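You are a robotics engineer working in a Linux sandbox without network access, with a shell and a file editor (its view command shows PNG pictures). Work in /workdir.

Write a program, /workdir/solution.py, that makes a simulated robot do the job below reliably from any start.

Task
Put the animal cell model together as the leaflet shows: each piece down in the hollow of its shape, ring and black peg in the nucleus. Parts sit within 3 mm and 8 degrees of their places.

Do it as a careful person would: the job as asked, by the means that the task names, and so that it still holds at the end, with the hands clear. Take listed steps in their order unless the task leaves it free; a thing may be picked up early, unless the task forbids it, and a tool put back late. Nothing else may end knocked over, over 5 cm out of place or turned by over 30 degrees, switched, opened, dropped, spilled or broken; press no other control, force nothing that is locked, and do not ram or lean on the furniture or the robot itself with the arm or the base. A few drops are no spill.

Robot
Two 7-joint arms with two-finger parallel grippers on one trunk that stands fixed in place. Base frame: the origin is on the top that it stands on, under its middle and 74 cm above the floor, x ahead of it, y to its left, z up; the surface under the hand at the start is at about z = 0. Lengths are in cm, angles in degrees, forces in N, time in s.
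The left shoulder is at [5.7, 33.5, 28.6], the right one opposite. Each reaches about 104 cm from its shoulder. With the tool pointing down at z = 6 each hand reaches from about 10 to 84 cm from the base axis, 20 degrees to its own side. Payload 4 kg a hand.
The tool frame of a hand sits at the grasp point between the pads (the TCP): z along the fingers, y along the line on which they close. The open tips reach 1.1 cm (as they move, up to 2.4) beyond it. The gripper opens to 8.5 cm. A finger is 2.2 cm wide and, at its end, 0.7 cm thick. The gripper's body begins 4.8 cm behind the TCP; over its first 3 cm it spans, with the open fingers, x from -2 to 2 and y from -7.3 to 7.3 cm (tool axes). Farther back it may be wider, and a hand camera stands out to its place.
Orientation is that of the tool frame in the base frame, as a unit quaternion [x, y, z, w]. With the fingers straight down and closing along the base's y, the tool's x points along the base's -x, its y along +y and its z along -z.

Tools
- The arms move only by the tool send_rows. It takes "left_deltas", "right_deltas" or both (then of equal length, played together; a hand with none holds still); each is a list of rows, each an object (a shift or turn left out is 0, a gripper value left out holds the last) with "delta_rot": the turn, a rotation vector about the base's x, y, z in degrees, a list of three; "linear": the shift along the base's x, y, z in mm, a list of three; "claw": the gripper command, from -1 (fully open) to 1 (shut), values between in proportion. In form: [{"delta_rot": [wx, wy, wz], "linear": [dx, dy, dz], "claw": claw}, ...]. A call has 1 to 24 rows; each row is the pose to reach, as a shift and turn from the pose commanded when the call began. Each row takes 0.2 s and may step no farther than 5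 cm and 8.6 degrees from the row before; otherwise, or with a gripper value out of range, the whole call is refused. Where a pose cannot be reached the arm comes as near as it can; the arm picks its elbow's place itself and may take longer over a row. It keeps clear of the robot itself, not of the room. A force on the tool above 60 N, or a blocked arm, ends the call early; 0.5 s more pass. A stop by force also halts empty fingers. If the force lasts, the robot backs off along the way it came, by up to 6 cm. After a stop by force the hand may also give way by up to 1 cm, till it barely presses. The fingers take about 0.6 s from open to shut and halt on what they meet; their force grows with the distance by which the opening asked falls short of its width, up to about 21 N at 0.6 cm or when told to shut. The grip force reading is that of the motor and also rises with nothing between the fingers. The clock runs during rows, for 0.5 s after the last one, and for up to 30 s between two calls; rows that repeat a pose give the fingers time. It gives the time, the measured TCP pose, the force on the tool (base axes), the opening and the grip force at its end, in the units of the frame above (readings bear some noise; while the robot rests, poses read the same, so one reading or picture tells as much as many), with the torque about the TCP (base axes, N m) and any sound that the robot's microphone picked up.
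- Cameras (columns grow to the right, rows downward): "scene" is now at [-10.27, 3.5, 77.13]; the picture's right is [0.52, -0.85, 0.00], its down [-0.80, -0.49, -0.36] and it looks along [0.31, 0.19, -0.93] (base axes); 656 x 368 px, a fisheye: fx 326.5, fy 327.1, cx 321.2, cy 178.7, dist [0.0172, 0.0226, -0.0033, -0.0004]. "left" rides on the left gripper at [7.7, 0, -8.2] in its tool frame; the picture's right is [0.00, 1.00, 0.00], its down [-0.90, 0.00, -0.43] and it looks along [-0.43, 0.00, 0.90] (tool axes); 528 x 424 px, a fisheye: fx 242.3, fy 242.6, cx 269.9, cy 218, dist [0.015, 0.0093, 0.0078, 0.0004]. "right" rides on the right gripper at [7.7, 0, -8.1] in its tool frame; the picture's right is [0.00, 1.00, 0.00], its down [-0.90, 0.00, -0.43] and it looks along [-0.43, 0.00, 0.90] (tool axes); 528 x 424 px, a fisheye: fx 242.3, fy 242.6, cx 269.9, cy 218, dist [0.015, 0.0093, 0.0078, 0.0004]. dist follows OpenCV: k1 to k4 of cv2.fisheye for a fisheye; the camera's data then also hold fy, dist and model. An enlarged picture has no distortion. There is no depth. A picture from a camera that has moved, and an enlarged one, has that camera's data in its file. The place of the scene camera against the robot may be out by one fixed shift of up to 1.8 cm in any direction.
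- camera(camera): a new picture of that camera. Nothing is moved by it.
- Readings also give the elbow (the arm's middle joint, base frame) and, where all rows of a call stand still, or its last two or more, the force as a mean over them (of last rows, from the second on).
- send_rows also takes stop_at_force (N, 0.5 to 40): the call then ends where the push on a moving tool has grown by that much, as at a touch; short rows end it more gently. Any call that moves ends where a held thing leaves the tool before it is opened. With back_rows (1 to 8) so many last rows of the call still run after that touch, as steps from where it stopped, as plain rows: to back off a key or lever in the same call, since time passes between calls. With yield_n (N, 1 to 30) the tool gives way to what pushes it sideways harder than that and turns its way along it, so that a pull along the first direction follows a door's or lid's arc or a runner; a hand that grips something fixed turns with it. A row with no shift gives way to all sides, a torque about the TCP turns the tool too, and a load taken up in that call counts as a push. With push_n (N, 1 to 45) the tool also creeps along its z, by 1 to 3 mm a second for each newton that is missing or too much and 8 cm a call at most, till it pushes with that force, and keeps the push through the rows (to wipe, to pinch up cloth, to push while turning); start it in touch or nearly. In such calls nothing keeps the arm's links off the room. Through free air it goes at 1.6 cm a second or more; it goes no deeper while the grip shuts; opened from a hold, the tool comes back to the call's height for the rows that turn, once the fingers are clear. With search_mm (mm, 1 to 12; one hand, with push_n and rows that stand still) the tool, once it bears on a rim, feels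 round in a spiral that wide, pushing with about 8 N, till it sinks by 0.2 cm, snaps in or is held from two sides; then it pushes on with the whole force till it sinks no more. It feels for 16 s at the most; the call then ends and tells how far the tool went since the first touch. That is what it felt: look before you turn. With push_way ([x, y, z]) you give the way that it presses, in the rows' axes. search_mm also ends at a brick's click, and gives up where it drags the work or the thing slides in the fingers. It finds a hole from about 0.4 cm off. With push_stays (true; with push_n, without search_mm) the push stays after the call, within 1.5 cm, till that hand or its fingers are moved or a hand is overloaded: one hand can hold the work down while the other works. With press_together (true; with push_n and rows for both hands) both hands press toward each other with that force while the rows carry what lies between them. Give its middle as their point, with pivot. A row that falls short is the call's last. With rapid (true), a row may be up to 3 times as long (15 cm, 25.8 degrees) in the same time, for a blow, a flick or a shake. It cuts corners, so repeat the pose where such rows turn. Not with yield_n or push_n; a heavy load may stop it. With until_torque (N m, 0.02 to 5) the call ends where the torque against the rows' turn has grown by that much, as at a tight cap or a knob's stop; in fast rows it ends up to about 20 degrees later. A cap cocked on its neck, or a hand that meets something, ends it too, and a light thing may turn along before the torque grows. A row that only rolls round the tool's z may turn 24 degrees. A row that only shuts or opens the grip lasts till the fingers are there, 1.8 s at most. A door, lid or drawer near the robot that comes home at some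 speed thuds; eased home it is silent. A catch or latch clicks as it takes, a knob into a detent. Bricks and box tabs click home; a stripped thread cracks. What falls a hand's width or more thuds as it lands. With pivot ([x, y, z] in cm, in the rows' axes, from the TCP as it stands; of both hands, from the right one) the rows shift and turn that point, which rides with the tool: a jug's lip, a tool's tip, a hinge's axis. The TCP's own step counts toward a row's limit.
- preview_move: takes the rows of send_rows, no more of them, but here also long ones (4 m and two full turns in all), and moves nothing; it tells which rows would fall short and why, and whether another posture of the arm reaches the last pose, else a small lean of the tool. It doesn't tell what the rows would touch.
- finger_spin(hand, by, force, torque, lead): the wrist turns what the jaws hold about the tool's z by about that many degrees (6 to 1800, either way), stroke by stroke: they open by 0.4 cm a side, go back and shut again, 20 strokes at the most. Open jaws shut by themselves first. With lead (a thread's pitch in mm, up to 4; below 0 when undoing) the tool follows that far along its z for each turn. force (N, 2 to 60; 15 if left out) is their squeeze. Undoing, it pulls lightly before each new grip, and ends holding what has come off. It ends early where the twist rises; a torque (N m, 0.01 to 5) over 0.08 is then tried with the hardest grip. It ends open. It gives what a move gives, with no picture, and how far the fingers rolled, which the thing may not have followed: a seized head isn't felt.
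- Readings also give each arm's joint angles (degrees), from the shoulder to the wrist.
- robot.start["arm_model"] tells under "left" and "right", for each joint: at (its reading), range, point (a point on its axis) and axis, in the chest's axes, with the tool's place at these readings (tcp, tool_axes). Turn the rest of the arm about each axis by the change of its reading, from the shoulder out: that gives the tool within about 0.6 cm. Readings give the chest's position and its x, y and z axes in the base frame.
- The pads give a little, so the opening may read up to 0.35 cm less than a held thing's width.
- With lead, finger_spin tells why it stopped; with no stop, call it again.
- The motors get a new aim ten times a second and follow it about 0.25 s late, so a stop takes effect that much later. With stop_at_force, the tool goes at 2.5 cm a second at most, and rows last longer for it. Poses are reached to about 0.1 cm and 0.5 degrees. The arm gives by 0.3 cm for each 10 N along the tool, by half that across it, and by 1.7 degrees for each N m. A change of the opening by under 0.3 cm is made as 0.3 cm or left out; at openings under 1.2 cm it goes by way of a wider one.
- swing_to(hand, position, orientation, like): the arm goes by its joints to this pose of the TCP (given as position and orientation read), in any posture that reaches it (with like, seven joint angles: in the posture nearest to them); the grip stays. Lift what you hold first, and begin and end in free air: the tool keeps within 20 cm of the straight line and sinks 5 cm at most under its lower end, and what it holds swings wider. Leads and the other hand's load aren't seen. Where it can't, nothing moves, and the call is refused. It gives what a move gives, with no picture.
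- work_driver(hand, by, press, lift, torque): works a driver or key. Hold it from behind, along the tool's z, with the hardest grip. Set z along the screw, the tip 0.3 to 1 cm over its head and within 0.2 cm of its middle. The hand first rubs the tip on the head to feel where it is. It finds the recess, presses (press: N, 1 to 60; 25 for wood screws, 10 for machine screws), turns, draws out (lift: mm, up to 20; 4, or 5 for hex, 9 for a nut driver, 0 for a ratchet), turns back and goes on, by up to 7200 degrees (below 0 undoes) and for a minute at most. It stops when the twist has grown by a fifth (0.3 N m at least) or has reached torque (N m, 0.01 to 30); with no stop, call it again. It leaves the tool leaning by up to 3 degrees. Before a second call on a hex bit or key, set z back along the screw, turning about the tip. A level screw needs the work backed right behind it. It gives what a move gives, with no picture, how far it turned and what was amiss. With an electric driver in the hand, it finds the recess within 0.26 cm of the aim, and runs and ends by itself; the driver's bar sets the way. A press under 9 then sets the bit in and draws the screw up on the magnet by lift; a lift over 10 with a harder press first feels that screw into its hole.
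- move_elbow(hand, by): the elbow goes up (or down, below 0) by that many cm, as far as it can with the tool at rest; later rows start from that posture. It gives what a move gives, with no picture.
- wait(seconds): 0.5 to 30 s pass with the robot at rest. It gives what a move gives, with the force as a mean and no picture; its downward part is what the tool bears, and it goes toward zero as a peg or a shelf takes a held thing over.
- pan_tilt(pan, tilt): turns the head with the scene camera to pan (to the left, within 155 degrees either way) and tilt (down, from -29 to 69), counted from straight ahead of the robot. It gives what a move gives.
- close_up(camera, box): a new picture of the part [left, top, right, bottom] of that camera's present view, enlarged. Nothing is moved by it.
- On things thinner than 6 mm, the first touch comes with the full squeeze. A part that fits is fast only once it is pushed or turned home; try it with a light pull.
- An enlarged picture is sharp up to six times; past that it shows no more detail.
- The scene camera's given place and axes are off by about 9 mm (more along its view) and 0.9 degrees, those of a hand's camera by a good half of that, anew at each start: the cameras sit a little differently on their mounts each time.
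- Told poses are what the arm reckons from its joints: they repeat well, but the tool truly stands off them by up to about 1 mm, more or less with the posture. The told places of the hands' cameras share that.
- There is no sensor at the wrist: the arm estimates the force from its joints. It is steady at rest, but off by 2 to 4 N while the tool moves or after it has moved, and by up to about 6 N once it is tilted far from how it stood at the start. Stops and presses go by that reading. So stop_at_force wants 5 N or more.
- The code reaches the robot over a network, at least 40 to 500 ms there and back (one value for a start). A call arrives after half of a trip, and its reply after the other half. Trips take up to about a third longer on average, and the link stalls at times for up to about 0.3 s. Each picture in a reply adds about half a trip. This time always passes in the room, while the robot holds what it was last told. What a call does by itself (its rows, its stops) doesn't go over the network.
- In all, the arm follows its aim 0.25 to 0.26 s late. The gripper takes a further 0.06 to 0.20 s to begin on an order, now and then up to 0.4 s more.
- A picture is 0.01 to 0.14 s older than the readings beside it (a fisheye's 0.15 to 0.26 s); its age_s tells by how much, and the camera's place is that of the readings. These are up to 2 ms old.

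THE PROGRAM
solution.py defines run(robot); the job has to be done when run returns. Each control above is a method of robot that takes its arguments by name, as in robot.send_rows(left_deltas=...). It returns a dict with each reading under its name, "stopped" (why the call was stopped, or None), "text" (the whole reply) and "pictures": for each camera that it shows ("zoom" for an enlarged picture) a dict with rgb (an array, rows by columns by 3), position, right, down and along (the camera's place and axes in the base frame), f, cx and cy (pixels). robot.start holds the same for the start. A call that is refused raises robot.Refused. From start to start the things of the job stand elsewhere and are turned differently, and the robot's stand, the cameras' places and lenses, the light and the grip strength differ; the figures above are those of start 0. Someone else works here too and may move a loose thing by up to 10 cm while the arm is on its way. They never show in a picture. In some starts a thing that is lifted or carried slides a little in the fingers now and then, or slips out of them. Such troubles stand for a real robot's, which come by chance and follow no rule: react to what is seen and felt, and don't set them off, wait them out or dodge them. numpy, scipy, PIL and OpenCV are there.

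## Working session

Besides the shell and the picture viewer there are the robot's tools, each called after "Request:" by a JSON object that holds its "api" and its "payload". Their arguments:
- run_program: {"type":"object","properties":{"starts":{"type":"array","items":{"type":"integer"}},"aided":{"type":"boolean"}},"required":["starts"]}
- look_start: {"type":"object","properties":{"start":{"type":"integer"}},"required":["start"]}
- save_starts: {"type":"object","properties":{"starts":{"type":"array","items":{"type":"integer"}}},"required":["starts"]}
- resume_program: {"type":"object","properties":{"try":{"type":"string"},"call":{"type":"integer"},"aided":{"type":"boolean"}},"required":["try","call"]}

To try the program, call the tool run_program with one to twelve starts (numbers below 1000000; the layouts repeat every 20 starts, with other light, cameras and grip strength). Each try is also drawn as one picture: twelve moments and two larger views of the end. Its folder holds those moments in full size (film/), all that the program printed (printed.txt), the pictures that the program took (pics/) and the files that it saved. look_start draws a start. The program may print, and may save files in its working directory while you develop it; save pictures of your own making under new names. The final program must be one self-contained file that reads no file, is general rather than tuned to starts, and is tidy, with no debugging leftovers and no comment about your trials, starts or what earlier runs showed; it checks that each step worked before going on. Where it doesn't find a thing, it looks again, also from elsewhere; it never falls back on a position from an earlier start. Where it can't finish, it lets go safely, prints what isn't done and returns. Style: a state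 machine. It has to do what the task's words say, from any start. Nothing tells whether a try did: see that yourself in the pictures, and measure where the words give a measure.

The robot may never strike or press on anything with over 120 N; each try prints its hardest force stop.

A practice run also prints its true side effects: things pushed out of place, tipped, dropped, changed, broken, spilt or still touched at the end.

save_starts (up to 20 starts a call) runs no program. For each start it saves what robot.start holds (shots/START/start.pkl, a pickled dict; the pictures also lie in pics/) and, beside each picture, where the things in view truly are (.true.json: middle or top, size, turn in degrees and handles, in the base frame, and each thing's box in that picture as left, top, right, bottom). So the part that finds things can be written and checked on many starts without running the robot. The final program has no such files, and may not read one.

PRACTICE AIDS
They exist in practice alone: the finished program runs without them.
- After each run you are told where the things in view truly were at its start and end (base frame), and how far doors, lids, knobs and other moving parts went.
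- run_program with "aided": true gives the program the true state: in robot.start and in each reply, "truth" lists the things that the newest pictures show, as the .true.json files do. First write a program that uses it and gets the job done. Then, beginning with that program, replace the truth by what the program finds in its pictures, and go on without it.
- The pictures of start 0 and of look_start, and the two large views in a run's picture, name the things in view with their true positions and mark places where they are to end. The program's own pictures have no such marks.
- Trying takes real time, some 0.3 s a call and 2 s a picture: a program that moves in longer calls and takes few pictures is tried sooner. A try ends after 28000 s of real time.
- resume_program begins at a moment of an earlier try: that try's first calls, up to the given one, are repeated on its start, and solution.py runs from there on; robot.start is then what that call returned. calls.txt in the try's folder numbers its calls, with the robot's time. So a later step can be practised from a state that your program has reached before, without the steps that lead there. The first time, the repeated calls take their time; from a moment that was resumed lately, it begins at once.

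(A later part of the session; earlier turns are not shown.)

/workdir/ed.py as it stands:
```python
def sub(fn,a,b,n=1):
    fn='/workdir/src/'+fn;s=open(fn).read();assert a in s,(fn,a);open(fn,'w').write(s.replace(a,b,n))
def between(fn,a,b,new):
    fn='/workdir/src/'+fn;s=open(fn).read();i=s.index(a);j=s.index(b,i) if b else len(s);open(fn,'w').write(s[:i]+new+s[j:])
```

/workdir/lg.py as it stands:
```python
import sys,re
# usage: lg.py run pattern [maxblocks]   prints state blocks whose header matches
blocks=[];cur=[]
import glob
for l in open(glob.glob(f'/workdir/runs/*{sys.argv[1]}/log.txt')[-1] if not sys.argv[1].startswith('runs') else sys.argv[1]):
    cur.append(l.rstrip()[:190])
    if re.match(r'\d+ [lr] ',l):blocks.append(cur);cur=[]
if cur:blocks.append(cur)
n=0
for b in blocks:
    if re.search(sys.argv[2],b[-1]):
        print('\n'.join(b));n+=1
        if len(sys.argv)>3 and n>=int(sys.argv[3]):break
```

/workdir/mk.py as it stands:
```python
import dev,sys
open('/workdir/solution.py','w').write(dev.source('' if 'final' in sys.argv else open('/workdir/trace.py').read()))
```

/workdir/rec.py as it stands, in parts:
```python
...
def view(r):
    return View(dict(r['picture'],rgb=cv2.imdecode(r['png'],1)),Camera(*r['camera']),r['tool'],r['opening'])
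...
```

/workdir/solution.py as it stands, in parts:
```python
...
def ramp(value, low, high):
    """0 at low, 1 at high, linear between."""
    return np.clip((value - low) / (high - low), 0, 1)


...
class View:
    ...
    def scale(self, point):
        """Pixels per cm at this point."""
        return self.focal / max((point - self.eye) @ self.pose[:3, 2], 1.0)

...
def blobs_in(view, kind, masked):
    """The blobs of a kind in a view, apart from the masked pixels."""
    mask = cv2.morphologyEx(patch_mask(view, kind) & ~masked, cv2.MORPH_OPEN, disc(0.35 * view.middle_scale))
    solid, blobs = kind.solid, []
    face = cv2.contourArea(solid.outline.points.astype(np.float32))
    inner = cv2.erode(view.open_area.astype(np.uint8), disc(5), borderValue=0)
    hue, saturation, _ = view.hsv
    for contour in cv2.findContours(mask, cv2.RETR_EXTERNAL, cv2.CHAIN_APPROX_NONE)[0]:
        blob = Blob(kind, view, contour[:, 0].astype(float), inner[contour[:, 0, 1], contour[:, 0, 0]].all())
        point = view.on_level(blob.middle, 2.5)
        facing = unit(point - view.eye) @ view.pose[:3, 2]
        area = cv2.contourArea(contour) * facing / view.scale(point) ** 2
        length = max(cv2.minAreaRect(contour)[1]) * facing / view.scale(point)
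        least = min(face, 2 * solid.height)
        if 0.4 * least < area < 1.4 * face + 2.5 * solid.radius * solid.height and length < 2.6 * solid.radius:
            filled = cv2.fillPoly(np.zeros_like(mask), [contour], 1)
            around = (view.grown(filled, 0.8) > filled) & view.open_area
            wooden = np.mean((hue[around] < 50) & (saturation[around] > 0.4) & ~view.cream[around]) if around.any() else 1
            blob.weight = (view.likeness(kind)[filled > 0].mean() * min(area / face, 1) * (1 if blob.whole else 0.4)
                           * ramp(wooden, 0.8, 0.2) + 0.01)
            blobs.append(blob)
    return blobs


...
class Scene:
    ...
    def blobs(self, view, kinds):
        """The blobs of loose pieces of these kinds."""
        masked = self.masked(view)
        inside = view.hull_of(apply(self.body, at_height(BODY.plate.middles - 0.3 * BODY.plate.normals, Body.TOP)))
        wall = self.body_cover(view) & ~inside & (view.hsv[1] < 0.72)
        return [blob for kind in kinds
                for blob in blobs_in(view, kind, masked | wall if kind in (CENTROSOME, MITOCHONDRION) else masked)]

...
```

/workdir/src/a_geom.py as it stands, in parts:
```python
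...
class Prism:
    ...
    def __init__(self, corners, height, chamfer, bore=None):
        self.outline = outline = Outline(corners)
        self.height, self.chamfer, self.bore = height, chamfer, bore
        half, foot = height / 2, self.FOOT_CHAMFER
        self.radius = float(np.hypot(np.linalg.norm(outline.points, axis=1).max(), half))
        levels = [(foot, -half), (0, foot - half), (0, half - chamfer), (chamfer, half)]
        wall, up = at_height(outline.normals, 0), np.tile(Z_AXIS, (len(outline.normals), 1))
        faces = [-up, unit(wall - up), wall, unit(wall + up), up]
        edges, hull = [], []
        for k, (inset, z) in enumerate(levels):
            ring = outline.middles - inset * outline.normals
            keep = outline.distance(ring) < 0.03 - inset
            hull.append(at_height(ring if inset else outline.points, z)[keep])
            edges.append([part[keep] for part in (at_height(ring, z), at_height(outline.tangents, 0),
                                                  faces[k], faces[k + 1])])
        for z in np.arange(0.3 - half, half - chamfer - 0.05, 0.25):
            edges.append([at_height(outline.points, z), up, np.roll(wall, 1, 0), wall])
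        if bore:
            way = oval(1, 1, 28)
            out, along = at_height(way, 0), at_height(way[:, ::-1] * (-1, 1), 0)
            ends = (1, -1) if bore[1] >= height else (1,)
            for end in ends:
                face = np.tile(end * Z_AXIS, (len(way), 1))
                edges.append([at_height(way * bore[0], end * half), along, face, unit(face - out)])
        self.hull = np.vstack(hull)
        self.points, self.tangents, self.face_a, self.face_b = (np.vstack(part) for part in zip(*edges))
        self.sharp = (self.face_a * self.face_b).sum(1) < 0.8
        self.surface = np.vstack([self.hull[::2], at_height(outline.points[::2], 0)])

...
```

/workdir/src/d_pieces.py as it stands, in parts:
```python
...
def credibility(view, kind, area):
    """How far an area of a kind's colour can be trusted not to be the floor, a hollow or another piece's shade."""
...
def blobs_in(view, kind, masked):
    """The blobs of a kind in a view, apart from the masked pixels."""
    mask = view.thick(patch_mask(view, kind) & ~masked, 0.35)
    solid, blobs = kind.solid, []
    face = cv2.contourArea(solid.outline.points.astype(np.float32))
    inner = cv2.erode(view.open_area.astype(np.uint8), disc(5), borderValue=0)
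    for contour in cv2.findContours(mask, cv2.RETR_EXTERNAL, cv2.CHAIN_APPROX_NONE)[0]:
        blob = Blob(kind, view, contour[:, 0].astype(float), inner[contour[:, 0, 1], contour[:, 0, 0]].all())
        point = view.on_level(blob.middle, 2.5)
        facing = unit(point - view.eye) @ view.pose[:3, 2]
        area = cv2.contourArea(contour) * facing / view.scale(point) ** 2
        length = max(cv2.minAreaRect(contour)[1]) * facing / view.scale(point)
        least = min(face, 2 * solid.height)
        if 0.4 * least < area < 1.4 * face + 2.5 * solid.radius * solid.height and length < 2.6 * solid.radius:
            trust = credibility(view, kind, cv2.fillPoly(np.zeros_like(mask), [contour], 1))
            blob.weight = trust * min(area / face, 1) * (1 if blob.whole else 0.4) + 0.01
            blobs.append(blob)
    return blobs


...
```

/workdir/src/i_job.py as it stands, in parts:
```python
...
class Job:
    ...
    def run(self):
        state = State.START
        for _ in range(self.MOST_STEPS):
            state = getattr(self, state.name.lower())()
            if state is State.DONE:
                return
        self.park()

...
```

View /workdir/v/a.png

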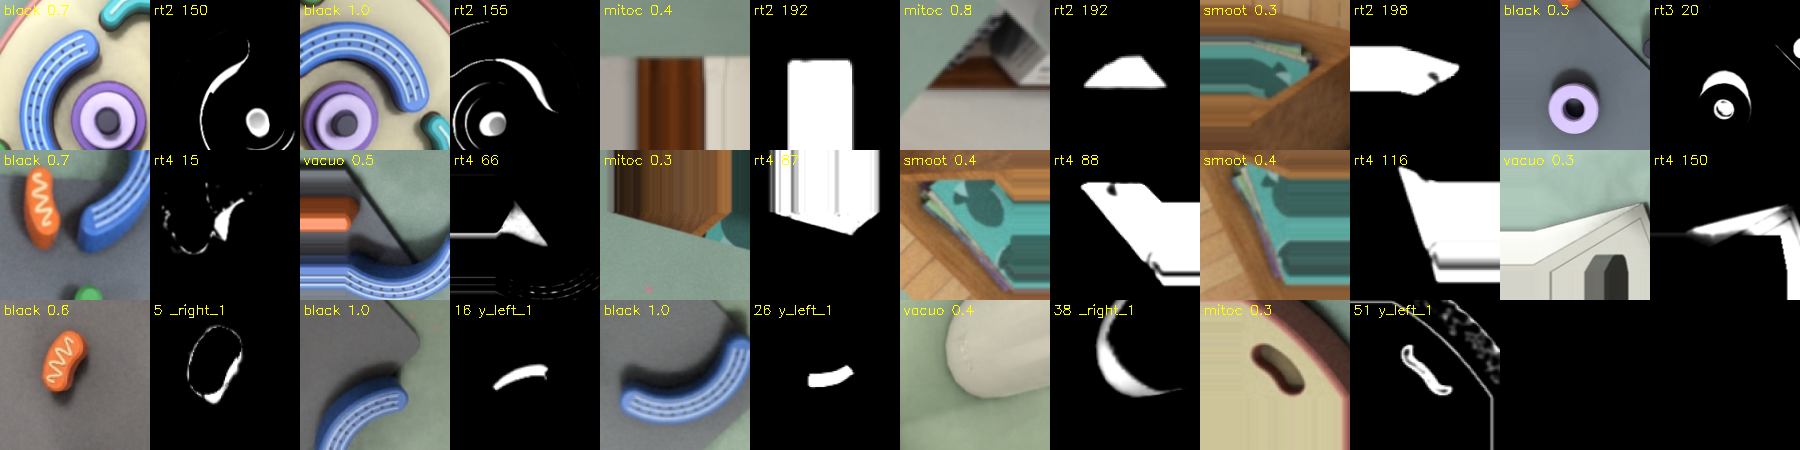

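```bash
cd /workdir && cat > e1.py <<'E'
from ed import *
between('d_pieces.py','            trust = credibility','            blobs.append(blob)','''            filled = cv2.fillPoly(np.zeros_like(mask), [contour], 1)
            width = 2 * cv2.distanceTransform(filled, cv2.DIST_L2, 3).max() / view.scale(point)
            size = min(area / face, 1) * ramp(width / solid.thickness, 0.5, 0.85)
            blob.weight = credibility(view, kind, filled) * size * (1 if blob.whole else 0.4) + 0.01
''')
sub('a_geom.py','''        levels = [(foot''','''        self.thickness = min(height, -2 * float(outline.table.min()))
        levels = [(foot''')
sub('i_job.py','''            state = getattr(self, state.name.lower())()
''','''            state = getattr(self, state.name.lower())()
''')
E
python3 e1.py; python3 t4.py; python3 mk.py; python3 -m pyflakes solution.py | head
```

```text
nucleus True 47 w[0.21 0.3  1.   1.   1.01] sat[0.4  0.42 0.45 0.48 0.49] val[0.93 0.95 1.06 1.36 1.46]
chromati True 80 w[0.2  0.26 0.95 1.   1.01] sat[0.14 0.16 0.19 0.26 0.29] val[0.75 1.11 1.28 1.56 1.89]
black pe True 86 w[0.33 0.4  0.99 1.   1.  ] sat[0.07 0.07 0.13 0.19 0.25] val[0.23 0.31 0.48 0.78 0.8 ]
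black pe False 16 w[0.24 0.33 0.63 0.99 0.99] sat[0.06 0.07 0.14 0.16 0.17] val[0.19 0.23 0.28 0.33 0.34]
rough re True 58 w[0.26 0.32 0.81 0.99 1.  ] sat[0.49 0.5  0.56 0.63 0.65] val[0.6  0.94 1.2  1.36 1.55]
smooth r True 63 w[0.21 0.36 0.92 1.   1.  ] sat[0.46 0.5  0.58 0.63 0.64] val[0.68 0.82 1.01 1.25 1.39]
smooth r False 3 w[0.31 0.32 0.38 0.4  0.4 ] sat[0.44 0.44 0.44 0.44 0.44] val[0.76 0.77 0.83 0.88 0.88]
golgi bo True 53 w[0.26 0.32 0.75 0.94 0.97] sat[0.52 0.54 0.66 0.76 0.8 ] val[1.18 1.22 1.36 1.52 1.9 ]
centroso True 56 w[0.26 0.38 0.89 1.   1.  ] sat[0.62 0.65 0.71 0.76 0.76] val[0.5  0.67 1.06 1.33 1.58]
mitochon True 195 w[0.2  0.22 0.85 1.   1.01] sat[0.6  0.65 0.74 0.79 0.82] val[0.69 1.06 1.39 1.67 2.07]
mitochon False 4 w[0.21 0.23 0.36 0.78 0.84] sat[0.64 0.64 0.73 0.84 0.85] val[0.42 0.45 0.65 1.14 1.22]
lysosome True 126 w[0.24 0.34 0.98 0.99 1.  ] sat[0.41 0.44 0.47 0.49 0.51] val[0.45 0.74 0.99 1.23 1.42]
vacuole True 59 w[0.23 0.38 0.96 0.99 1.  ] sat[0.02 0.02 0.03 0.05 0.05] val[1.03 1.31 1.48 1.66 2.  ]
vacuole False 1 w[0.36 0.36 0.36 0.36 0.36] sat[0.02 0.02 0.02 0.02 0.02] val[0.69 0.69 0.69 0.69 0.69]
peroxiso True 60 w[0.22 0.41 0.98 0.99 0.99] sat[0.42 0.46 0.54 0.61 0.62] val[0.8  1.02 1.3  1.71 1.89]
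python3.13: No module named pyflakes
```

Request:
{"api": "run_program", "payload": {"starts": [0,1,5,6,8,9,11,13,16,18], "aided": true}}

```text
start 0: the program ran to its end; ended at 634 s after 478 calls; force stops 0; side effects: none; picture: runs/010_start0/film.png
truly, at the start (base frame, cm): model nucleus middle [29.7, 44.6, 1.8], turned 115.0 degrees; rough reticulum middle [41.4, 46.4, 1.9], turned -28.0 degrees; smooth reticulum middle [35.2, -27.6, 1.9], turned 87.0 degrees; golgi body middle [43.9, -29.5, 1.9], turned -120.0 degrees; model mitochondrion middle [26.1, 31.3, 1.9], turned -89.0 degrees; model mitochondrion middle [46.2, -15.6, 1.9], turned -78.0 degrees; model mitochondrion middle [22.2, -21.4, 1.9], turned -16.0 degrees; model lysosome middle [41.6, 38.6, 1.9], turned 100.0 degrees; model lysosome middle [30.5, -23.5, 1.9], turned -90.0 degrees; model peroxisome middle [50.8, -30.5, 1.3], turned 9.0 degrees; model vacuole middle [20.2, 49.7, 1.6], turned 118.0 degrees; model centrosome middle [41.7, -38.5, 1.3], turned 41.0 degrees; chromatin ring middle [19.7, 27.1, 1.4], turned 145.0 degrees; model nucleolus middle [48.3, 31.9, 2.2], turned 0.0 degrees; cell model body middle [25.6, 6.4, 1.7], turned -168.0 degrees; parts board middle [35.0, -23.5, 0.3], turned -90.0 degrees
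truly, at the end (base frame, cm): model nucleus middle [27.3, 6.2, 3.6], turned -24.0 degrees; rough reticulum middle [30.4, 2.9, 3.7], turned -138.0 degrees; smooth reticulum middle [21.4, -0.4, 3.7], turned 172.0 degrees; golgi body middle [19.9, 6.2, 3.7], turned 92.0 degrees; model mitochondrion middle [36.8, 10.1, 3.7], turned -68.0 degrees; model mitochondrion middle [22.6, 13.4, 3.7], turned 17.0 degrees; model mitochondrion middle [15.5, 2.6, 3.7], turned 127.0 degrees; model lysosome middle [14.4, 7.6, 3.7], turned 5.0 degrees; model lysosome middle [36.3, 3.3, 3.7], turned -49.0 degrees; model peroxisome middle [17.6, 11.1, 3.7], turned 142.0 degrees; model vacuole middle [32.9, 13.7, 3.7], turned -23.0 degrees; model centrosome middle [28.3, 12.9, 3.7], turned -153.0 degrees; chromatin ring middle [27.4, 6.2, 5.0], turned 158.0 degrees; model nucleolus middle [27.4, 6.2, 5.6], turned -109.0 degrees; cell model body middle [25.6, 6.4, 1.7], turned -168.0 degrees; parts board middle [35.2, 36.9, 0.3], turned -93.0 degrees
14 seated; clock 634 real 532 cent:carry>SET_D cent:set_d>INSPE

start 1: the program ran to its end; ended at 759 s after 628 calls; force stops 0; side effects: none; picture: runs/010_start1/film.png
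truly, at the start (base frame, cm): model nucleus middle [36.0, 45.9, 1.8], turned 4.0 degrees; rough reticulum middle [47.8, 49.2, 1.9], turned -33.0 degrees; smooth reticulum middle [33.9, -25.7, 1.9], turned 132.0 degrees; golgi body middle [43.4, -33.4, 1.9], turned -123.0 degrees; model mitochondrion middle [43.2, 38.6, 1.9], turned 155.0 degrees; model mitochondrion middle [45.2, -23.5, 1.9], turned -33.0 degrees; model mitochondrion middle [18.2, -13.8, 1.1], turned -71.0 degrees; model lysosome middle [23.0, 43.8, 1.9], turned 123.0 degrees; model lysosome middle [50.6, -33.5, 1.3], turned -44.0 degrees; model peroxisome middle [31.0, -33.1, 1.9], turned -178.0 degrees; model vacuole middle [21.9, 49.4, 1.9], turned 154.0 degrees; model centrosome middle [22.1, -31.0, 1.9], turned -114.0 degrees; chromatin ring middle [23.1, 32.7, 1.6], turned 46.0 degrees; model nucleolus middle [29.8, 33.3, 2.2], turned -71.0 degrees; cell model body middle [28.7, 7.5, 1.7], turned 27.0 degrees; leaflet middle [62.5, 7.0, 13.3], turned -90.0 degrees
truly, at the end (base frame, cm): model nucleus middle [26.9, 7.3, 3.6], turned -136.0 degrees; rough reticulum middle [23.2, 9.7, 3.7], turned 57.0 degrees; smooth reticulum middle [31.0, 15.1, 3.7], turned 8.0 degrees; golgi body middle [34.1, 9.3, 3.7], turned -73.0 degrees; model mitochondrion middle [18.9, 0.9, 3.7], turned 127.0 degrees; model mitochondrion middle [33.4, 1.5, 3.7], turned -148.0 degrees; model mitochondrion middle [37.5, 13.9, 3.7], turned -38.0 degrees; model lysosome middle [17.7, 7.7, 3.7], turned 88.0 degrees; model lysosome middle [39.8, 9.2, 3.7], turned -16.0 degrees; model peroxisome middle [37.6, 5.1, 3.7], turned -143.0 degrees; model vacuole middle [23.6, -1.4, 3.7], turned -8.0 degrees; model centrosome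 middle [27.8, 0.6, 3.7], turned 42.0 degrees; chromatin ring middle [26.8, 7.3, 5.0], turned 72.0 degrees; model nucleolus middle [26.8, 7.3, 5.6], turned -45.0 degrees; cell model body middle [28.7, 7.5, 1.7], turned 27.0 degrees; parts board middle [35.2, 38.1, 0.3], turned -91.0 degrees
14 seated; clock 759 real 680 chro:inspe>CHOOS chro:choos>SEEK chro:seek>CHOOS chro:choos>SEEK chro:seek>CHOOS chro:inspe>CHOOS mito:carry>SET_D mito:set_d>INSPE

start 5: the program ran to its end; ended at 1084 s after 658 calls; force stops 0; side effects: none; picture: runs/010_start5/film.png
truly, at the start (base frame, cm): model nucleus middle [32.2, 30.4, 1.8], turned -90.0 degrees; rough reticulum middle [48.7, 33.8, 1.9], turned 72.0 degrees; smooth reticulum middle [48.1, -22.9, 1.9], turned 58.0 degrees; golgi body middle [46.2, -35.2, 1.9], turned -124.0 degrees; model mitochondrion middle [22.2, 35.2, 1.9], turned -94.0 degrees; model mitochondrion middle [39.1, -27.3, 1.9], turned -33.0 degrees; model mitochondrion middle [28.6, -38.2, 1.9], turned -145.0 degrees; model lysosome middle [38.2, 44.1, 1.9], turned -55.0 degrees; model lysosome middle [30.5, -28.5, 1.9], turned -89.0 degrees; model peroxisome middle [39.2, -38.9, 1.9], turned 37.0 degrees; model vacuole middle [44.0, 24.1, 1.9], turned 133.0 degrees; model centrosome middle [18.5, -30.9, 0.8], turned 99.0 degrees; chromatin ring middle [23.3, 27.0, 1.6], turned 123.0 degrees; model nucleolus middle [37.1, 20.0, 0.8], turned 179.0 degrees; cell model body middle [34.1, 0.9, 1.7], turned 92.0 degrees; leaflet middle [62.5, 3.5, 13.3], turned -90.0 degrees
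truly, at the end (base frame, cm): model nucleus middle [33.5, -0.9, 3.6], turned -179.0 degrees; rough reticulum middle [29.7, -3.2, 3.7], turned 122.0 degrees; smooth reticulum middle [28.1, 6.3, 3.7], turned 72.0 degrees; golgi body middle [34.8, 6.4, 3.7], turned -9.0 degrees; model mitochondrion middle [41.5, 2.5, 3.7], turned -83.0 degrees; model mitochondrion middle [32.2, 11.5, 3.7], turned 27.0 degrees; model mitochondrion middle [35.8, -10.7, 3.7], turned -168.0 degrees; model lysosome middle [37.3, 11.7, 3.7], turned -160.0 degrees; model lysosome middle [29.1, -9.1, 3.7], turned -43.0 degrees; model peroxisome middle [40.2, 7.9, 3.7], turned 102.0 degrees; model vacuole middle [40.0, -7.7, 3.7], turned 60.0 degrees; model centrosome middle [39.9, -2.9, 3.7], turned 106.0 degrees; chromatin ring middle [33.4, -0.9, 5.0], turned 47.0 degrees; model nucleolus middle [33.4, -0.9, 5.6], turned -118.0 degrees; cell model body middle [34.1, 0.9, 1.7], turned 92.0 degrees; parts board middle [35.3, 34.5, 0.3], turned -90.0 degrees
14 seated; clock 1084 real 811 blac:carry>SET_D blac:set_d>INSPE blac:carry>SET_D blac:set_d>INSPE smoo:carry>DROPP smoo:dropp>CHOOS smoo:carry>SET_D smoo:set_d>INSPE cent:inspe>CHOOS cent:grasp>DROPP cent:dropp>CHOOS cent:carry>SET_D cent:set_d>INSPE cent:carry>SET_D cent:set_d>INSPE

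start 6: the program ran to its end; ended at 930 s after 657 calls; force stops 0; side effects: none; picture: runs/010_start6/film.png
truly, at the start (base frame, cm): model nucleus middle [38.2, 27.2, 1.8], turned 100.0 degrees; rough reticulum middle [45.6, 43.3, 1.9], turned -109.0 degrees; smooth reticulum middle [31.6, -23.4, 1.9], turned 156.0 degrees; golgi body middle [51.6, -30.7, 1.6], turned -1.0 degrees; model mitochondrion middle [50.4, 32.4, 1.9], turned -48.0 degrees; model mitochondrion middle [50.9, -24.9, 1.6], turned 150.0 degrees; model mitochondrion middle [34.3, -36.5, 1.7], turned -71.0 degrees; model lysosome middle [37.8, 38.3, 1.9], turned -124.0 degrees; model lysosome middle [43.2, -32.6, 1.9], turned -46.0 degrees; model peroxisome middle [38.4, -28.6, 1.9], turned -28.0 degrees; model vacuole middle [25.9, 35.5, 1.9], turned -101.0 degrees; model centrosome middle [22.9, -29.7, 1.9], turned 55.0 degrees; chromatin ring middle [21.1, 44.3, 1.4], turned -118.0 degrees; model nucleolus middle [51.7, 23.4, 0.8], turned -168.0 degrees; cell model body middle [33.7, 6.2, 1.7], turned -89.0 degrees; leaflet middle [62.5, 7.0, 13.3], turned -90.0 degrees
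truly, at the end (base frame, cm): model nucleus middle [34.3, 7.9, 3.6], turned 40.0 degrees; rough reticulum middle [38.1, 10.3, 3.7], turned -58.0 degrees; smooth reticulum middle [39.6, 0.8, 3.7], turned -108.0 degrees; golgi body middle [32.9, 0.7, 3.7], turned 171.0 degrees; model mitochondrion middle [35.5, -4.3, 3.7], turned -154.0 degrees; model mitochondrion middle [26.3, 4.6, 3.7], turned 96.0 degrees; model mitochondrion middle [32.2, 17.9, 3.7], turned 12.0 degrees; model lysosome middle [38.8, 16.1, 3.7], turned 163.0 degrees; model lysosome middle [30.4, -4.5, 3.7], turned 0.0 degrees; model peroxisome middle [27.7, -0.8, 3.7], turned 41.0 degrees; model vacuole middle [27.9, 14.8, 3.7], turned -124.0 degrees; model centrosome middle [27.9, 10.0, 3.7], turned -74.0 degrees; chromatin ring middle [34.3, 7.9, 5.0], turned 77.0 degrees; model nucleolus middle [34.3, 7.9, 5.6], turned -119.0 degrees; cell model body middle [33.7, 6.2, 1.7], turned -89.0 degrees; parts board middle [36.1, 37.4, 0.3], turned -91.0 degrees
14 seated; clock 929 real 752 blac:plan>INSPE blac:plan>CHOOS blac:plan>INSPE blac:plan>CHOOS blac:grasp>INSPE blac:inspe>CHOOS blac:carry>SET_D blac:set_d>INSPE roug:plan>INSPE roug:carry>SET_D roug:set_d>INSPE mito:inspe>CHOOS mito:choos>SEEK mito:seek>CHOOS mito:choos>SEEK mito:seek>CHOOS

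start 8: the program ran to its end; ended at 763 s after 474 calls; force stops 0; side effects: none; picture: runs/010_start8/film.png
truly, at the start (base frame, cm): model nucleus middle [23.1, 39.1, 1.8], turned 164.0 degrees; rough reticulum middle [44.2, 53.8, 1.8], turned 168.0 degrees; smooth reticulum middle [26.0, -5.1, 1.9], turned 49.0 degrees; golgi body middle [47.0, -17.4, 1.3], turned -107.0 degrees; model mitochondrion middle [39.6, 40.7, 1.9], turned 35.0 degrees; model mitochondrion middle [40.3, -17.9, 1.9], turned -124.0 degrees; model mitochondrion middle [17.6, -22.0, 1.9], turned 177.0 degrees; model lysosome middle [23.6, 53.7, 1.9], turned -120.0 degrees; model lysosome middle [25.5, -13.5, 1.9], turned -90.0 degrees; model peroxisome middle [34.3, -22.1, 1.9], turned -174.0 degrees; model vacuole middle [15.8, 61.1, 1.6], turned 18.0 degrees; model centrosome middle [19.8, -15.0, 1.9], turned 165.0 degrees; chromatin ring middle [30.3, 52.6, 1.6], turned 73.0 degrees; model nucleolus middle [17.2, 50.1, 2.2], turned -59.0 degrees; cell model body middle [26.1, 17.2, 1.7], turned -86.0 degrees; parts board middle [30.0, -13.5, 0.3], turned -90.0 degrees
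truly, at the end (base frame, cm): model nucleus middle [26.6, 19.0, 3.6], turned 152.0 degrees; rough reticulum middle [30.3, 21.5, 3.7], turned -56.0 degrees; smooth reticulum middle [32.3, 12.1, 3.7], turned -106.0 degrees; golgi body middle [25.6, 11.7, 3.7], turned 174.0 degrees; model mitochondrion middle [28.5, 6.8, 3.7], turned -151.0 degrees; model mitochondrion middle [24.0, 28.8, 3.7], turned 14.0 degrees; model mitochondrion middle [18.7, 15.3, 3.7], turned 99.0 degrees; model lysosome middle [30.7, 27.3, 3.7], turned 152.0 degrees; model lysosome middle [23.3, 6.4, 3.7], turned -117.0 degrees; model peroxisome middle [20.3, 10.0, 3.7], turned -137.0 degrees; model vacuole middle [19.8, 25.6, 3.7], turned -121.0 degrees; model centrosome middle [20.2, 20.8, 3.7], turned -71.0 degrees; chromatin ring middle [26.6, 19.0, 5.0], turned -14.0 degrees; model nucleolus middle [26.6, 19.1, 5.6], turned -101.0 degrees; cell model body middle [26.1, 17.2, 1.7], turned -86.0 degrees; parts board middle [29.3, 48.0, 0.3], turned -90.0 degrees
14 seated; clock 763 real 593 vacu:carry>SET_D vacu:set_d>INSPE

start 9: the program ran to its end; ended at 1310 s after 1021 calls; force stops 0; side effects: none; picture: runs/010_start9/film.png
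truly, at the start (base frame, cm): model nucleus middle [33.9, 19.3, 1.8], turned 82.0 degrees; rough reticulum middle [38.5, 37.3, 1.9], turned 101.0 degrees; smooth reticulum middle [43.3, -30.7, 1.9], turned -9.0 degrees; golgi body middle [43.0, -41.2, 1.9], turned -70.0 degrees; model mitochondrion middle [30.9, 31.2, 1.9], turned 36.0 degrees; model mitochondrion middle [29.7, -23.7, 1.9], turned -60.0 degrees; model mitochondrion middle [25.6, -47.4, 1.1], turned -159.0 degrees; model lysosome middle [43.2, 23.4, 1.9], turned -68.0 degrees; model lysosome middle [25.5, -33.5, 1.9], turned -90.0 degrees; model peroxisome middle [30.6, -41.3, 1.9], turned 123.0 degrees; model vacuole middle [18.2, 30.7, 1.9], turned -99.0 degrees; model centrosome middle [22.3, -21.6, 1.9], turned -39.0 degrees; chromatin ring middle [22.0, 16.8, 1.6], turned 33.0 degrees; model nucleolus middle [23.0, 25.3, 2.2], turned -42.0 degrees; cell model body middle [25.9, -1.9, 1.7], turned -168.0 degrees; leaflet middle [57.5, -3.0, 13.3], turned -90.0 degrees
truly, at the end (base frame, cm): model nucleus middle [27.7, -2.2, 3.6], turned -24.0 degrees; rough reticulum middle [51.5, 42.4, 2.3], turned 0.0 degrees; smooth reticulum middle [21.8, -8.7, 3.7], turned 172.0 degrees; golgi body middle [20.3, -2.2, 3.7], turned 92.0 degrees; model mitochondrion middle [22.9, 5.1, 3.7], turned 18.0 degrees; model mitochondrion middle [37.1, 1.9, 3.7], turned -68.0 degrees; model mitochondrion middle [15.9, -5.7, 3.7], turned 127.0 degrees; model lysosome middle [14.7, -0.7, 3.7], turned -73.0 degrees; model lysosome middle [36.7, -5.0, 3.7], turned -123.0 degrees; model peroxisome middle [30.6, -41.3, 1.9], turned 123.0 degrees; model vacuole middle [12.9, 29.7, 1.3], turned -66.0 degrees;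 model centrosome middle [28.6, 4.5, 3.7], turned -153.0 degrees; chromatin ring middle [27.7, -2.2, 5.0], turned -15.0 degrees; model nucleolus middle [27.7, -2.3, 5.6], turned -105.0 degrees; cell model body middle [25.9, -1.9, 1.7], turned -168.0 degrees; parts board middle [30.3, 27.5, 0.3], turned -85.0 degrees
Traceback (most recent call last):
  File "solution.py", line 2397, in run
    try:j.run()
        ~~~~~^^
  File "solution.py", line 1890, in run
    state = getattr(self, state.name.lower())()
  File "solution.py", line 2389, in g
    if j.arm.link.readings['clock']>LIMIT:raise TimeoutError
                                          ^^^^^^^^^^^^^^^^^^
TimeoutError

11 seated; clock 1309 real 1097 nucl:grasp>INSPE nucl:inspe>CHOOS roug:carry>SET_D roug:set_d>INSPE roug:carry>DROPP roug:dropp>CHOOS roug:carry>SET_D roug:set_d>INSPE roug:carry>SET_D roug:set_d>INSPE roug:carry>SET_D roug:set_d>INSPE roug:carry>SET_D roug:set_d>INSPE roug:carry>SET_D roug:set_d>INSPE roug:inspe>CHOOS roug:carry>SET_D roug:set_d>INSPE roug:inspe>CHOOS roug:carry>SET_D roug:set_d>INSPE roug:carry>SET_D roug:set_d>INSPE roug:carry>SET_D roug:set_d>INSPE roug:carry>SET_D roug:set_d>INSPE roug:inspe>CHOOS golg:in

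start 11: the program ran to its end; ended at 786 s after 681 calls; force stops 0; side effects: none; picture: runs/010_start11/film.png
truly, at the start (base frame, cm): model nucleus middle [30.7, 46.8, 1.8], turned 81.0 degrees; rough reticulum middle [15.4, 52.4, 1.8], turned 168.0 degrees; smooth reticulum middle [42.1, -16.9, 1.9], turned -167.0 degrees; golgi body middle [37.9, -25.3, 1.9], turned -122.0 degrees; model mitochondrion middle [31.4, 55.6, 1.3], turned -135.0 degrees; model mitochondrion middle [32.2, -14.7, 1.9], turned 117.0 degrees; model mitochondrion middle [22.9, -28.6, 1.9], turned 77.0 degrees; model lysosome middle [44.7, 29.7, 1.9], turned -134.0 degrees; model lysosome middle [45.5, -27.9, 1.3], turned 97.0 degrees; model peroxisome middle [29.5, -28.9, 1.9], turned 44.0 degrees; model vacuole middle [20.8, 41.6, 1.9], turned -5.0 degrees; model centrosome middle [14.3, -9.8, 1.7], turned 135.0 degrees; chromatin ring middle [39.0, 32.7, 1.6], turned 2.0 degrees; model nucleolus middle [23.0, 33.7, 2.2], turned 113.0 degrees; cell model body middle [26.9, 11.4, 1.7], turned 165.0 degrees; parts board middle [29.2, -19.0, 0.3], turned -92.0 degrees
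truly, at the end (base frame, cm): model nucleus middle [28.3, 10.3, 3.6], turned -54.0 degrees; rough reticulum middle [29.5, 6.0, 3.7], turned -166.0 degrees; smooth reticulum middle [20.0, 7.2, 3.7], turned 145.0 degrees; golgi body middle [21.9, 13.6, 3.7], turned 65.0 degrees; model mitochondrion middle [16.1, 12.5, 3.7], turned 100.0 degrees; model mitochondrion middle [38.5, 9.6, 3.7], turned -94.0 degrees; model mitochondrion middle [27.4, 19.0, 3.7], turned -10.0 degrees; model lysosome middle [35.0, 3.7, 3.7], turned -166.0 degrees; model lysosome middle [17.5, 17.6, 3.7], turned -98.0 degrees; model peroxisome middle [21.8, 19.2, 3.7], turned 115.0 degrees; model vacuole middle [36.8, 14.5, 3.7], turned -49.0 degrees; model centrosome middle [32.1, 15.9, 3.7], turned -180.0 degrees; chromatin ring middle [28.3, 10.3, 5.0], turned -89.0 degrees; model nucleolus middle [28.3, 10.3, 5.6], turned 68.0 degrees; cell model body middle [26.9, 11.4, 1.7], turned 165.0 degrees; parts board middle [31.0, 41.2, 0.3], turned -90.0 degrees
14 seated; clock 786 real 717 blac:inspe>CHOOS roug:carry>SET_D roug:set_d>INSPE roug:plan>INSPE roug:carry>SET_D roug:set_d>INSPE roug:plan>INSPE roug:grasp>INSPE roug:inspe>CHOOS roug:plan>INSPE cent:plan>INSPE

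start 13: the program ran to its end; ended at 791 s after 619 calls; force stops 0; side effects: none; picture: runs/010_start13/film.png
truly, at the start (base frame, cm): model nucleus middle [29.4, 17.8, 1.8], turned -163.0 degrees; rough reticulum middle [43.5, 30.5, 1.9], turned -34.0 degrees; smooth reticulum middle [41.6, -31.9, 1.9], turned -109.0 degrees; golgi body middle [44.6, -40.4, 1.8], turned 151.0 degrees; model mitochondrion middle [14.5, 39.3, 1.7], turned -50.0 degrees; model mitochondrion middle [41.7, -22.6, 1.7], turned 150.0 degrees; model mitochondrion middle [23.8, -42.5, 1.9], turned 170.0 degrees; model lysosome middle [28.4, 27.4, 1.9], turned -4.0 degrees; model lysosome middle [25.6, -34.5, 1.9], turned -93.0 degrees; model peroxisome middle [34.5, -43.5, 1.9], turned -5.0 degrees; model vacuole middle [20.1, 23.5, 1.9], turned 126.0 degrees; model centrosome middle [17.3, -43.1, 1.9], turned -96.0 degrees; chromatin ring middle [27.4, 33.7, 1.6], turned 80.0 degrees; model nucleolus middle [20.8, 16.0, 2.2], turned -122.0 degrees; cell model body middle [30.6, -2.6, 1.7], turned -92.0 degrees; leaflet middle [57.5, -3.0, 13.3], turned -90.0 degrees
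truly, at the end (base frame, cm): model nucleus middle [31.2, -0.9, 3.6], turned 148.0 degrees; rough reticulum middle [35.1, 1.2, 3.7], turned -62.0 degrees; smooth reticulum middle [36.2, -8.4, 3.7], turned -112.0 degrees; golgi body middle [29.4, -8.0, 3.7], turned 168.0 degrees; model mitochondrion middle [23.1, -3.8, 3.7], turned 93.0 degrees; model mitochondrion middle [31.8, -13.3, 3.7], turned -156.0 degrees; model mitochondrion middle [29.6, 9.1, 3.7], turned 9.0 degrees; model lysosome middle [36.2, 7.0, 3.7], turned -68.0 degrees; model lysosome middle [26.6, -13.2, 3.7], turned -111.0 degrees; model peroxisome middle [24.1, -9.2, 3.7], turned 98.0 degrees; model vacuole middle [25.2, 6.2, 3.7], turned 53.0 degrees; model centrosome middle [25.0, 1.6, 3.7], turned -77.0 degrees; chromatin ring middle [31.3, -0.9, 5.0], turned 92.0 degrees; model nucleolus middle [31.3, -0.9, 5.6], turned -169.0 degrees; cell model body middle [30.6, -2.6, 1.7], turned -92.0 degrees; parts board middle [30.1, -34.7, 0.3], turned -93.0 degrees
14 seated; clock 791 real 652 mito:plan>INSPE mito:carry>SET_D mito:set_d>INSPE lyso:inser>ALIGN pero:revie>CHOOS chro:inspe>CHOOS

start 16: the program ran to its end; ended at 971 s after 586 calls; force stops 0; side effects: none; picture: runs/010_start16/film.png
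truly, at the start (base frame, cm): model nucleus middle [38.7, 31.9, 1.8], turned 97.0 degrees; rough reticulum middle [50.4, 40.0, 1.8], turned 107.0 degrees; smooth reticulum middle [40.3, -24.2, 1.9], turned 64.0 degrees; golgi body middle [50.0, -34.4, 1.8], turned -5.0 degrees; model mitochondrion middle [40.4, 39.6, 1.9], turned 107.0 degrees; model mitochondrion middle [33.3, -10.2, 1.1], turned -180.0 degrees; model mitochondrion middle [28.9, -29.5, 1.9], turned -104.0 degrees; model lysosome middle [40.4, 48.7, 1.9], turned -63.0 degrees; model lysosome middle [30.9, -21.0, 1.9], turned 77.0 degrees; model peroxisome middle [51.0, -28.6, 1.3], turned 12.0 degrees; model vacuole middle [34.6, 38.7, 1.9], turned 14.0 degrees; model centrosome middle [24.3, -37.3, 1.3], turned 32.0 degrees; chromatin ring middle [29.8, 28.3, 1.6], turned 104.0 degrees; model nucleolus middle [21.3, 45.8, 2.2], turned 82.0 degrees; cell model body middle [34.9, 7.0, 1.7], turned -90.0 degrees; parts board middle [35.0, -23.5, 0.3], turned -90.0 degrees
truly, at the end (base frame, cm): model nucleus middle [35.7, 8.7, 3.6], turned 21.0 degrees; rough reticulum middle [39.5, 10.9, 3.7], turned -60.0 degrees; smooth reticulum middle [40.8, 1.4, 3.7], turned -109.0 degrees; golgi body middle [34.0, 1.5, 3.7], turned 170.0 degrees; model mitochondrion middle [27.4, 5.5, 3.7], turned 95.0 degrees; model mitochondrion middle [36.5, -3.6, 3.7], turned -155.0 degrees; model mitochondrion middle [33.6, 18.7, 3.7], turned 10.0 degrees; model lysosome middle [40.2, 16.7, 3.7], turned -151.0 degrees; model lysosome middle [31.5, -3.7, 3.7], turned 59.0 degrees; model peroxisome middle [28.8, 0.1, 3.7], turned 100.0 degrees; model vacuole middle [29.3, 15.7, 3.7], turned 55.0 degrees; model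 centrosome middle [29.2, 10.9, 3.7], turned -75.0 degrees; chromatin ring middle [35.6, 8.7, 5.0], turned 104.0 degrees; model nucleolus middle [35.6, 8.8, 5.6], turned 83.0 degrees; cell model body middle [34.9, 7.0, 1.7], turned -90.0 degrees; parts board middle [35.0, 37.5, 0.3], turned -90.0 degrees
14 seated; clock 971 real 748 cent:carry>SET_D cent:set_d>INSPE mito:carry>SET_D mito:set_d>INSPE mito:carry>SET_D mito:set_d>INSPE mito:carry>SET_D mito:set_d>INSPE mito:inser>ALIGN vacu:inspe>CHOOS

start 18: the program ran to its end; ended at 1280 s after 917 calls; force stops 0; side effects: none; picture: runs/010_start18/film.png
truly, at the start (base frame, cm): model nucleus middle [33.4, 31.5, 1.8], turned 43.0 degrees; rough reticulum middle [41.0, 51.0, 1.9], turned -83.0 degrees; smooth reticulum middle [27.6, -11.0, 1.9], turned 162.0 degrees; golgi body middle [32.1, -25.6, 1.9], turned 0.0 degrees; model mitochondrion middle [30.5, 52.0, 1.9], turned -13.0 degrees; model mitochondrion middle [43.9, -1.8, 1.3], turned -88.0 degrees; model mitochondrion middle [19.5, -22.4, 1.9], turned -166.0 degrees; model lysosome middle [20.7, 40.3, 1.9], turned 54.0 degrees; model lysosome middle [25.5, -18.5, 1.9], turned -90.0 degrees; model peroxisome middle [46.4, -28.3, 1.3], turned 15.0 degrees; model vacuole middle [18.2, 51.7, 1.9], turned -106.0 degrees; model centrosome middle [16.7, -11.7, 1.9], turned -157.0 degrees; chromatin ring middle [24.2, 32.4, 1.6], turned 103.0 degrees; model nucleolus middle [46.5, 38.0, 0.8], turned -95.0 degrees; cell model body middle [22.4, 12.9, 1.7], turned 4.0 degrees; leaflet middle [56.8, 8.2, 13.3], turned -89.0 degrees
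truly, at the end (base frame, cm): model nucleus middle [20.6, 13.4, 3.6], turned -43.0 degrees; rough reticulum middle [18.2, 17.1, 3.7], turned 34.0 degrees; smooth reticulum middle [27.5, 19.2, 3.7], turned -16.0 degrees; golgi body middle [27.9, 12.4, 3.7], turned -96.0 degrees; model mitochondrion middle [10.8, 10.7, 3.7], turned 105.0 degrees; model mitochondrion middle [32.9, 15.3, 3.7], turned -61.0 degrees; model mitochondrion middle [24.3, 5.5, 3.7], turned -171.0 degrees; model lysosome middle [33.2, 10.1, 3.7], turned 56.0 degrees; model lysosome middle [12.2, 17.4, 3.7], turned -102.0 degrees; model peroxisome middle [29.6, 7.2, 3.7], turned 74.0 degrees; model vacuole middle [14.0, 6.7, 3.7], turned 150.0 degrees; model centrosome middle [18.9, 7.0, 3.7], turned 19.0 degrees; chromatin ring middle [20.6, 13.4, 5.0], turned 65.0 degrees; model nucleolus middle [20.6, 13.4, 5.6], turned 32.0 degrees; cell model body middle [22.4, 12.9, 1.7], turned 4.0 degrees; parts board middle [30.1, 41.5, 0.3], turned -92.0 degrees
14 seated; clock 1280 real 1000 chro:inspe>CHOOS blac:carry>SET_D blac:set_d>INSPE blac:plan>INSPE roug:plan>INSPE roug:grasp>DROPP roug:dropp>CHOOS roug:plan>INSPE roug:plan>CHOOS roug:plan>INSPE roug:plan>CHOOS roug:plan>INSPE roug:plan>CHOOS mito:grasp>DROPP mito:dropp>CHOOS vacu:carry>SET_D vacu:set_d>INSPE pero:revie>CHOOS roug:plan>INSPE roug:inspe>CHOOS roug:plan>INSPE roug:inspe>CHOOS roug:plan>INSPE roug:inspe>CHOOS roug:revie>CHOOS roug:plan>INSPE roug:inspe>CHOOS roug:plan>INSPE roug:inspe>CHOOS roug:plan>INSPE roug
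```

```bash
cd /workdir && ls runs/010_start9 && python3 lg.py 010_start9 'rough.*(inspect|plan|grasp|carry|set_down|dropped)' 26 | grep -v "^    body" | cut -c1-200
```

```text
calls.txt
film
film.png
log.txt
pics
printed.txt
rec.pkl
solution.py
    fit [44, 45] q0.86 [37.33, 37.01, 1.95] lean 0
190 l rough  inspect->PLAN cpu1.3
    ! preview left hand would fall short: row 18, 19, 20, 21, 22, 23, 24 (row 18: joint 6, 7 at its end (1 is at the shoulder); short by 0.9 cm and 87.0 degrees; another posture of the arm r
    ! preview left hand would fall short: row 17, 18, 19, 20, 21, 22, 23, 24 (row 17: joint 6, 7 at its end (1 is at the shoulder); short by 0.9 cm and 85.0 degrees; another posture of the a
    ! preview left hand would fall short: row 13, 14, 15, 16, 17 (row 13: joint 6, 7 at its end (1 is at the shoulder); short by 0.2 cm and 20.0 degrees; another posture of the arm reaches t
    ! preview left hand would fall short: row 19, 20, 21, 22, 23, 24 (row 19: joint 6, 7 at its end (1 is at the shoulder); short by 0.5 cm and 100.0 degrees; another posture of the arm reac
    ! preview left hand would fall short: row 13, 17, 18, 19 (row 13: joint 6, 7 at its end (1 is at the shoulder); short by 0.1 cm and 11.0 degrees; another posture of the arm reaches the l
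    ! preview left hand would fall short: row 19, 20, 21, 22, 23, 24 (row 19: joint 6, 7 at its end (1 is at the shoulder); short by 0.9 cm and 82.0 degrees; another posture of the arm reach
    ! preview left hand would fall short: row 20, 21, 22, 23, 24 (row 20: joint 6, 7 at its end (1 is at the shoulder); short by 0.8 cm and 88.0 degrees; another posture of the arm reaches t
    ! preview left hand would fall short: row 18, 19, 20, 21, 22, 23, 24 (row 18: joint 6, 7 at its end (1 is at the shoulder); short by 0.8 cm and 90.0 degrees; another posture of the arm r
    ! preview left hand would fall short: row 14, 15, 16 (row 14: joint 6, 7 at its end (1 is at the shoulder); short by 0.5 cm and 32.0 degrees; another posture of the arm reaches the last 
    ! preview left hand would fall short: row 19, 20, 21, 22, 23, 24 (row 19: joint 6, 7 at its end (1 is at the shoulder); short by 0.9 cm and 94.0 degrees; another posture of the arm reach
    ! preview left hand would fall short: row 18, 19, 20, 21, 22, 23, 24 (row 18: joint 6, 7 at its end (1 is at the shoulder); short by 0.7 cm and 74.0 degrees; another posture of the arm r
    ! preview left hand would fall short: row 17, 18, 19, 20, 21, 22, 23, 24 (row 17: joint 6, 7 at its end (1 is at the shoulder); short by 0.8 cm and 84.0 degrees; another posture of the a
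    ! preview left hand would fall short: row 13, 14, 15, 16, 17 (row 13: joint 6, 7 at its end (1 is at the shoulder); short by 0.1 cm and 26.0 degrees; another posture of the arm reaches t
    ! preview left hand would fall short: row 14, 15, 16 (row 14: joint 6, 7 at its end (1 is at the shoulder); short by 0.6 cm and 39.0 degrees; another posture of the arm reaches the last 
    ! preview left hand would fall short: row 13, 14, 15, 16, 17 (row 13: joint 6, 7 at its end (1 is at the shoulder); short by 0.2 cm and 14.0 degrees; another posture of the arm reaches t
    ! preview left hand would fall short: row 14, 15, 16 (row 14: joint 6, 7 at its end (1 is at the shoulder); short by 0.4 cm and 23.0 degrees; another posture of the arm reaches the last 
    ! preview left hand would fall short: row 13, 14, 17, 18, 19 (row 13: joint 6, 7 at its end (1 is at the shoulder); short by 0.0 cm and 15.0 degrees; another posture of the arm reaches t
    ! preview left hand would fall short: row 13, 17, 18, 19 (row 13: joint 6, 7 at its end (1 is at the shoulder); short by 0.1 cm and 8.0 degrees; another posture of the arm reaches the la
190 l rough  plan->GRASP cpu1.2 SPOT [50.0, 44.0] tilt 0/0 w2.33 +1.7/1.2 c4.6
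    refit [46] rough  q0.92 n159 [0.05, 0.07, 0.0] [-0.0, 0.0, 0.1]
    feel True [0.02, 0.03, -0.08] F [1.5, 1.8, 0.2] w 4.03
    grip 0 -> 2.31 22.5
204 l rough  grasp->CARRY cpu0.1
206 l rough  carry->SET_DOWN cpu0.0
    held 47 rough  q0.88 n84 [0.02, 0.04, 0.08] [-0.1, -0.4, -0.2]
    feel True [-0.1, 0.06, 0.02] F [1.8, 1.9, -0.7] w 2.31
    ! send_rows stopped in row 6 (left hand): the force on the tool changed by as much as was asked; the commanded pose now li
    feel False [0.04, -0.03, 0.32] F [2.0, 1.5, -0.4] w 2.31
    grip 3.53 -> 3.56 0.1
215 l rough  set_down->INSPECT cpu0.1
    fit [48, 49] q0.83 [49.99, 43.97, 1.28] lean 0
221 l rough  inspect->PLAN cpu1.4
221 l rough  plan->GRASP cpu0.2 slot [31.0, -6.0] tilt 0/0 w2.33 +1.7/0.7 c6.3
    refit [50] rough  q0.89 n163 [0.05, -0.01, 0.0] [-0.0, 0.0, -0.2]
    feel True [-0.03, -0.06, 0.02] F [1.6, 1.4, 0.4] w 4.08
    grip 0 -> 2.31 22.5
233 l rough  grasp->CARRY cpu0.1
    ! send_rows stopped in row 9 (left hand): the held thing left the tool; the commanded pose is now the measured one
    ! go failed left [35.5, 4.6, 12.0] [31.4, -6.2, 12.0] [6.3, 42.7, -59.6, 107.6, 44.6, 57.2, 2.7]
239 l rough  carry->DROPPED cpu0.0
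The rough reticulum slipped from the fingers.
    grip 2.91 -> 2.89 0.1
245 l rough  dropped->CHOOSE cpu0.3
    fit [52, 53] q0.77 [42.66, 9.21, 1.04] lean 90
    fit [52, 53, 54, 55] q0.73 [42.64, 9.17, 1.1] lean 90
264 l rough  inspect->PLAN cpu3.7
264 l rough  plan->GRASP cpu0.2 SPOT [50.0, 44.0] tilt 0/-1 w2.60 +1.7/1.2 c5.8
    refit [56] rough  q0.85 n198 [-0.03, 0.01, 0.0] [0.0, -0.0, -0.1]
    feel True [-0.04, 0.0, -0.07] F [0.4, 1.6, 0.6] w 4.32
    grip 0 -> 2.6 22.6
279 l rough  grasp->CARRY cpu0.1
283 l rough  carry->SET_DOWN cpu0.0
    held 57 rough  q0.85 n90 [-0.02, 0.01, 0.03] [-0.1, -0.9, 0.1]
    feel True [-0.03, 0.05, -0.09] F [1.4, 1.1, 0.0] w 2.6
    feel True [0.07, 0.08, 0.33] F [0.3, 2.2, 4.0] w 2.6
    grip 3.8 -> 3.77 0.2
292 l rough  set_down->INSPECT cpu0.1
    fit [58, 59] q0.66 [50.03, 44.04, 1.03] lean 90
    fit [58, 59, 60, 62] q0.75 [50.04, 44.02, 1.06] lean 90
311 l rough  inspect->PLAN cpu3.4
311 l rough  plan->GRASP cpu0.2 SPOT [50.0, 44.0] tilt 0/-1 w2.60 +1.7/1.2 c2.5
    refit [63] rough  q0.81 n198 [0.01, 0.02, 0.0] [0.0, 0.0, -0.0]
    feel True [0.03, 0.01, 0.01] F [2.1, 2.8, 1.1] w 4.29
    grip 0 -> 2.6 22.6
326 l rough  grasp->CARRY cpu0.1
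328 l rough  carry->SET_DOWN cpu0.0
    held 64 rough  q0.87 n90 [0.02, 0.01, -0.02] [0.3, 0.0, 0.3]
    feel True [-0.01, 0.03, -0.08] F [1.5, 3.8, -1.8] w 2.6
    feel True [-0.0, -0.04, 0.23] F [0.3, 0.7, 1.7] w 2.6
    grip 3.8 -> 3.77 0.2
337 l rough  set_down->INSPECT cpu0.1
    fit [65, 66] q0.69 [50.02, 43.99, 1.12] lean 90
    ! preview left hand would fall short: row 22, 23, 24 (row 22: joint 7 at its end (1 is at the shoulder); short by 0.0 cm and 36.0 degrees; another posture of the arm reaches the last pos
    fit [65, 66, 67, 69] q0.76 [50.01, 43.96, 1.05] lean 90
355 l rough  inspect->PLAN cpu3.5
355 l rough  plan->GRASP cpu0.2 SPOT [50.0, 44.0] tilt 0/-1 w2.60 +1.7/1.2 c2.3
    refit [70] rough  q0.79 n198 [-0.0, -0.01, 0.0] [0.0, 0.0, -0.0]
    feel True [0.02, 0.04, 0.02] F [1.1, 2.1, -0.2] w 4.29
    grip 0 -> 2.6 22.9
370 l rough  grasp->CARRY cpu0.1
372 l rough  carry->SET_DOWN cpu0.0
    held 71 rough  q0.84 n90 [0.07, -0.02, -0.08] [0.3, 0.6, 0.5]
    feel True [-0.02, 0.01, 0.01] F [1.0, 2.1, -0.6] w 2.6
    feel True [0.03, 0.02, 0.24] F [-0.8, 0.9, 3.5] w 2.6
    grip 3.8 -> 3.77 0.1
381 l rough  set_down->INSPECT cpu0.1
    fit [72, 73] q0.72 [49.99, 44.0, 1.1] lean 90
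    ! preview left hand would fall short: row 22, 23, 24 (row 22: joint 7 at its end (1 is at the shoulder); short by 0.1 cm and 36.0 degrees; another posture of the arm reaches the last pos
    ! preview left hand would fall short: row 24 (row 24: joint 6, 7 at its end (1 is at the shoulder); short by 0.0 cm and 36.0 degrees; another posture of the arm reaches the last pose)
    ! preview left hand would fall short: row 24 (row 24: joint 7 at its end (1 is at the shoulder); short by 0.0 cm and 32.0 degrees; another posture of the arm reaches the last pose)
    ! preview left hand would fall short: row 22, 23, 24 (row 22: joint 7 at its end (1 is at the shoulder); short by 0.0 cm and 33.0 degrees; another posture of the arm reaches the last pos
    ! preview left hand would fall short: row 22, 23, 24 (row 22: joint 7 at its end (1 is at the shoulder); short by 0.0 cm and 36.0 degrees; another posture of the arm reaches the last pos
    ! preview left hand would fall short: row 24 (row 24: joint 6, 7 at its end (1 is at the shoulder); short by 0.2 cm and 37.0 degrees; another posture of the arm reaches the last pose)
    ! preview left hand would fall short: row 22, 23, 24 (row 22: joint 6, 7 at its end (1 is at the shoulder); short by 0.1 cm and 28.0 degrees; another posture of the arm reaches the last 
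    ! preview left hand would fall short: row 22, 23, 24 (row 22: joint 7 at its end (1 is at the shoulder); short by 0.0 cm and 33.0 degrees; another posture of the arm reaches the last pos
    fit [72, 73, 74, 76] q0.80 [49.99, 43.99, 1.07] lean 90
400 l rough  inspect->PLAN cpu3.3
```

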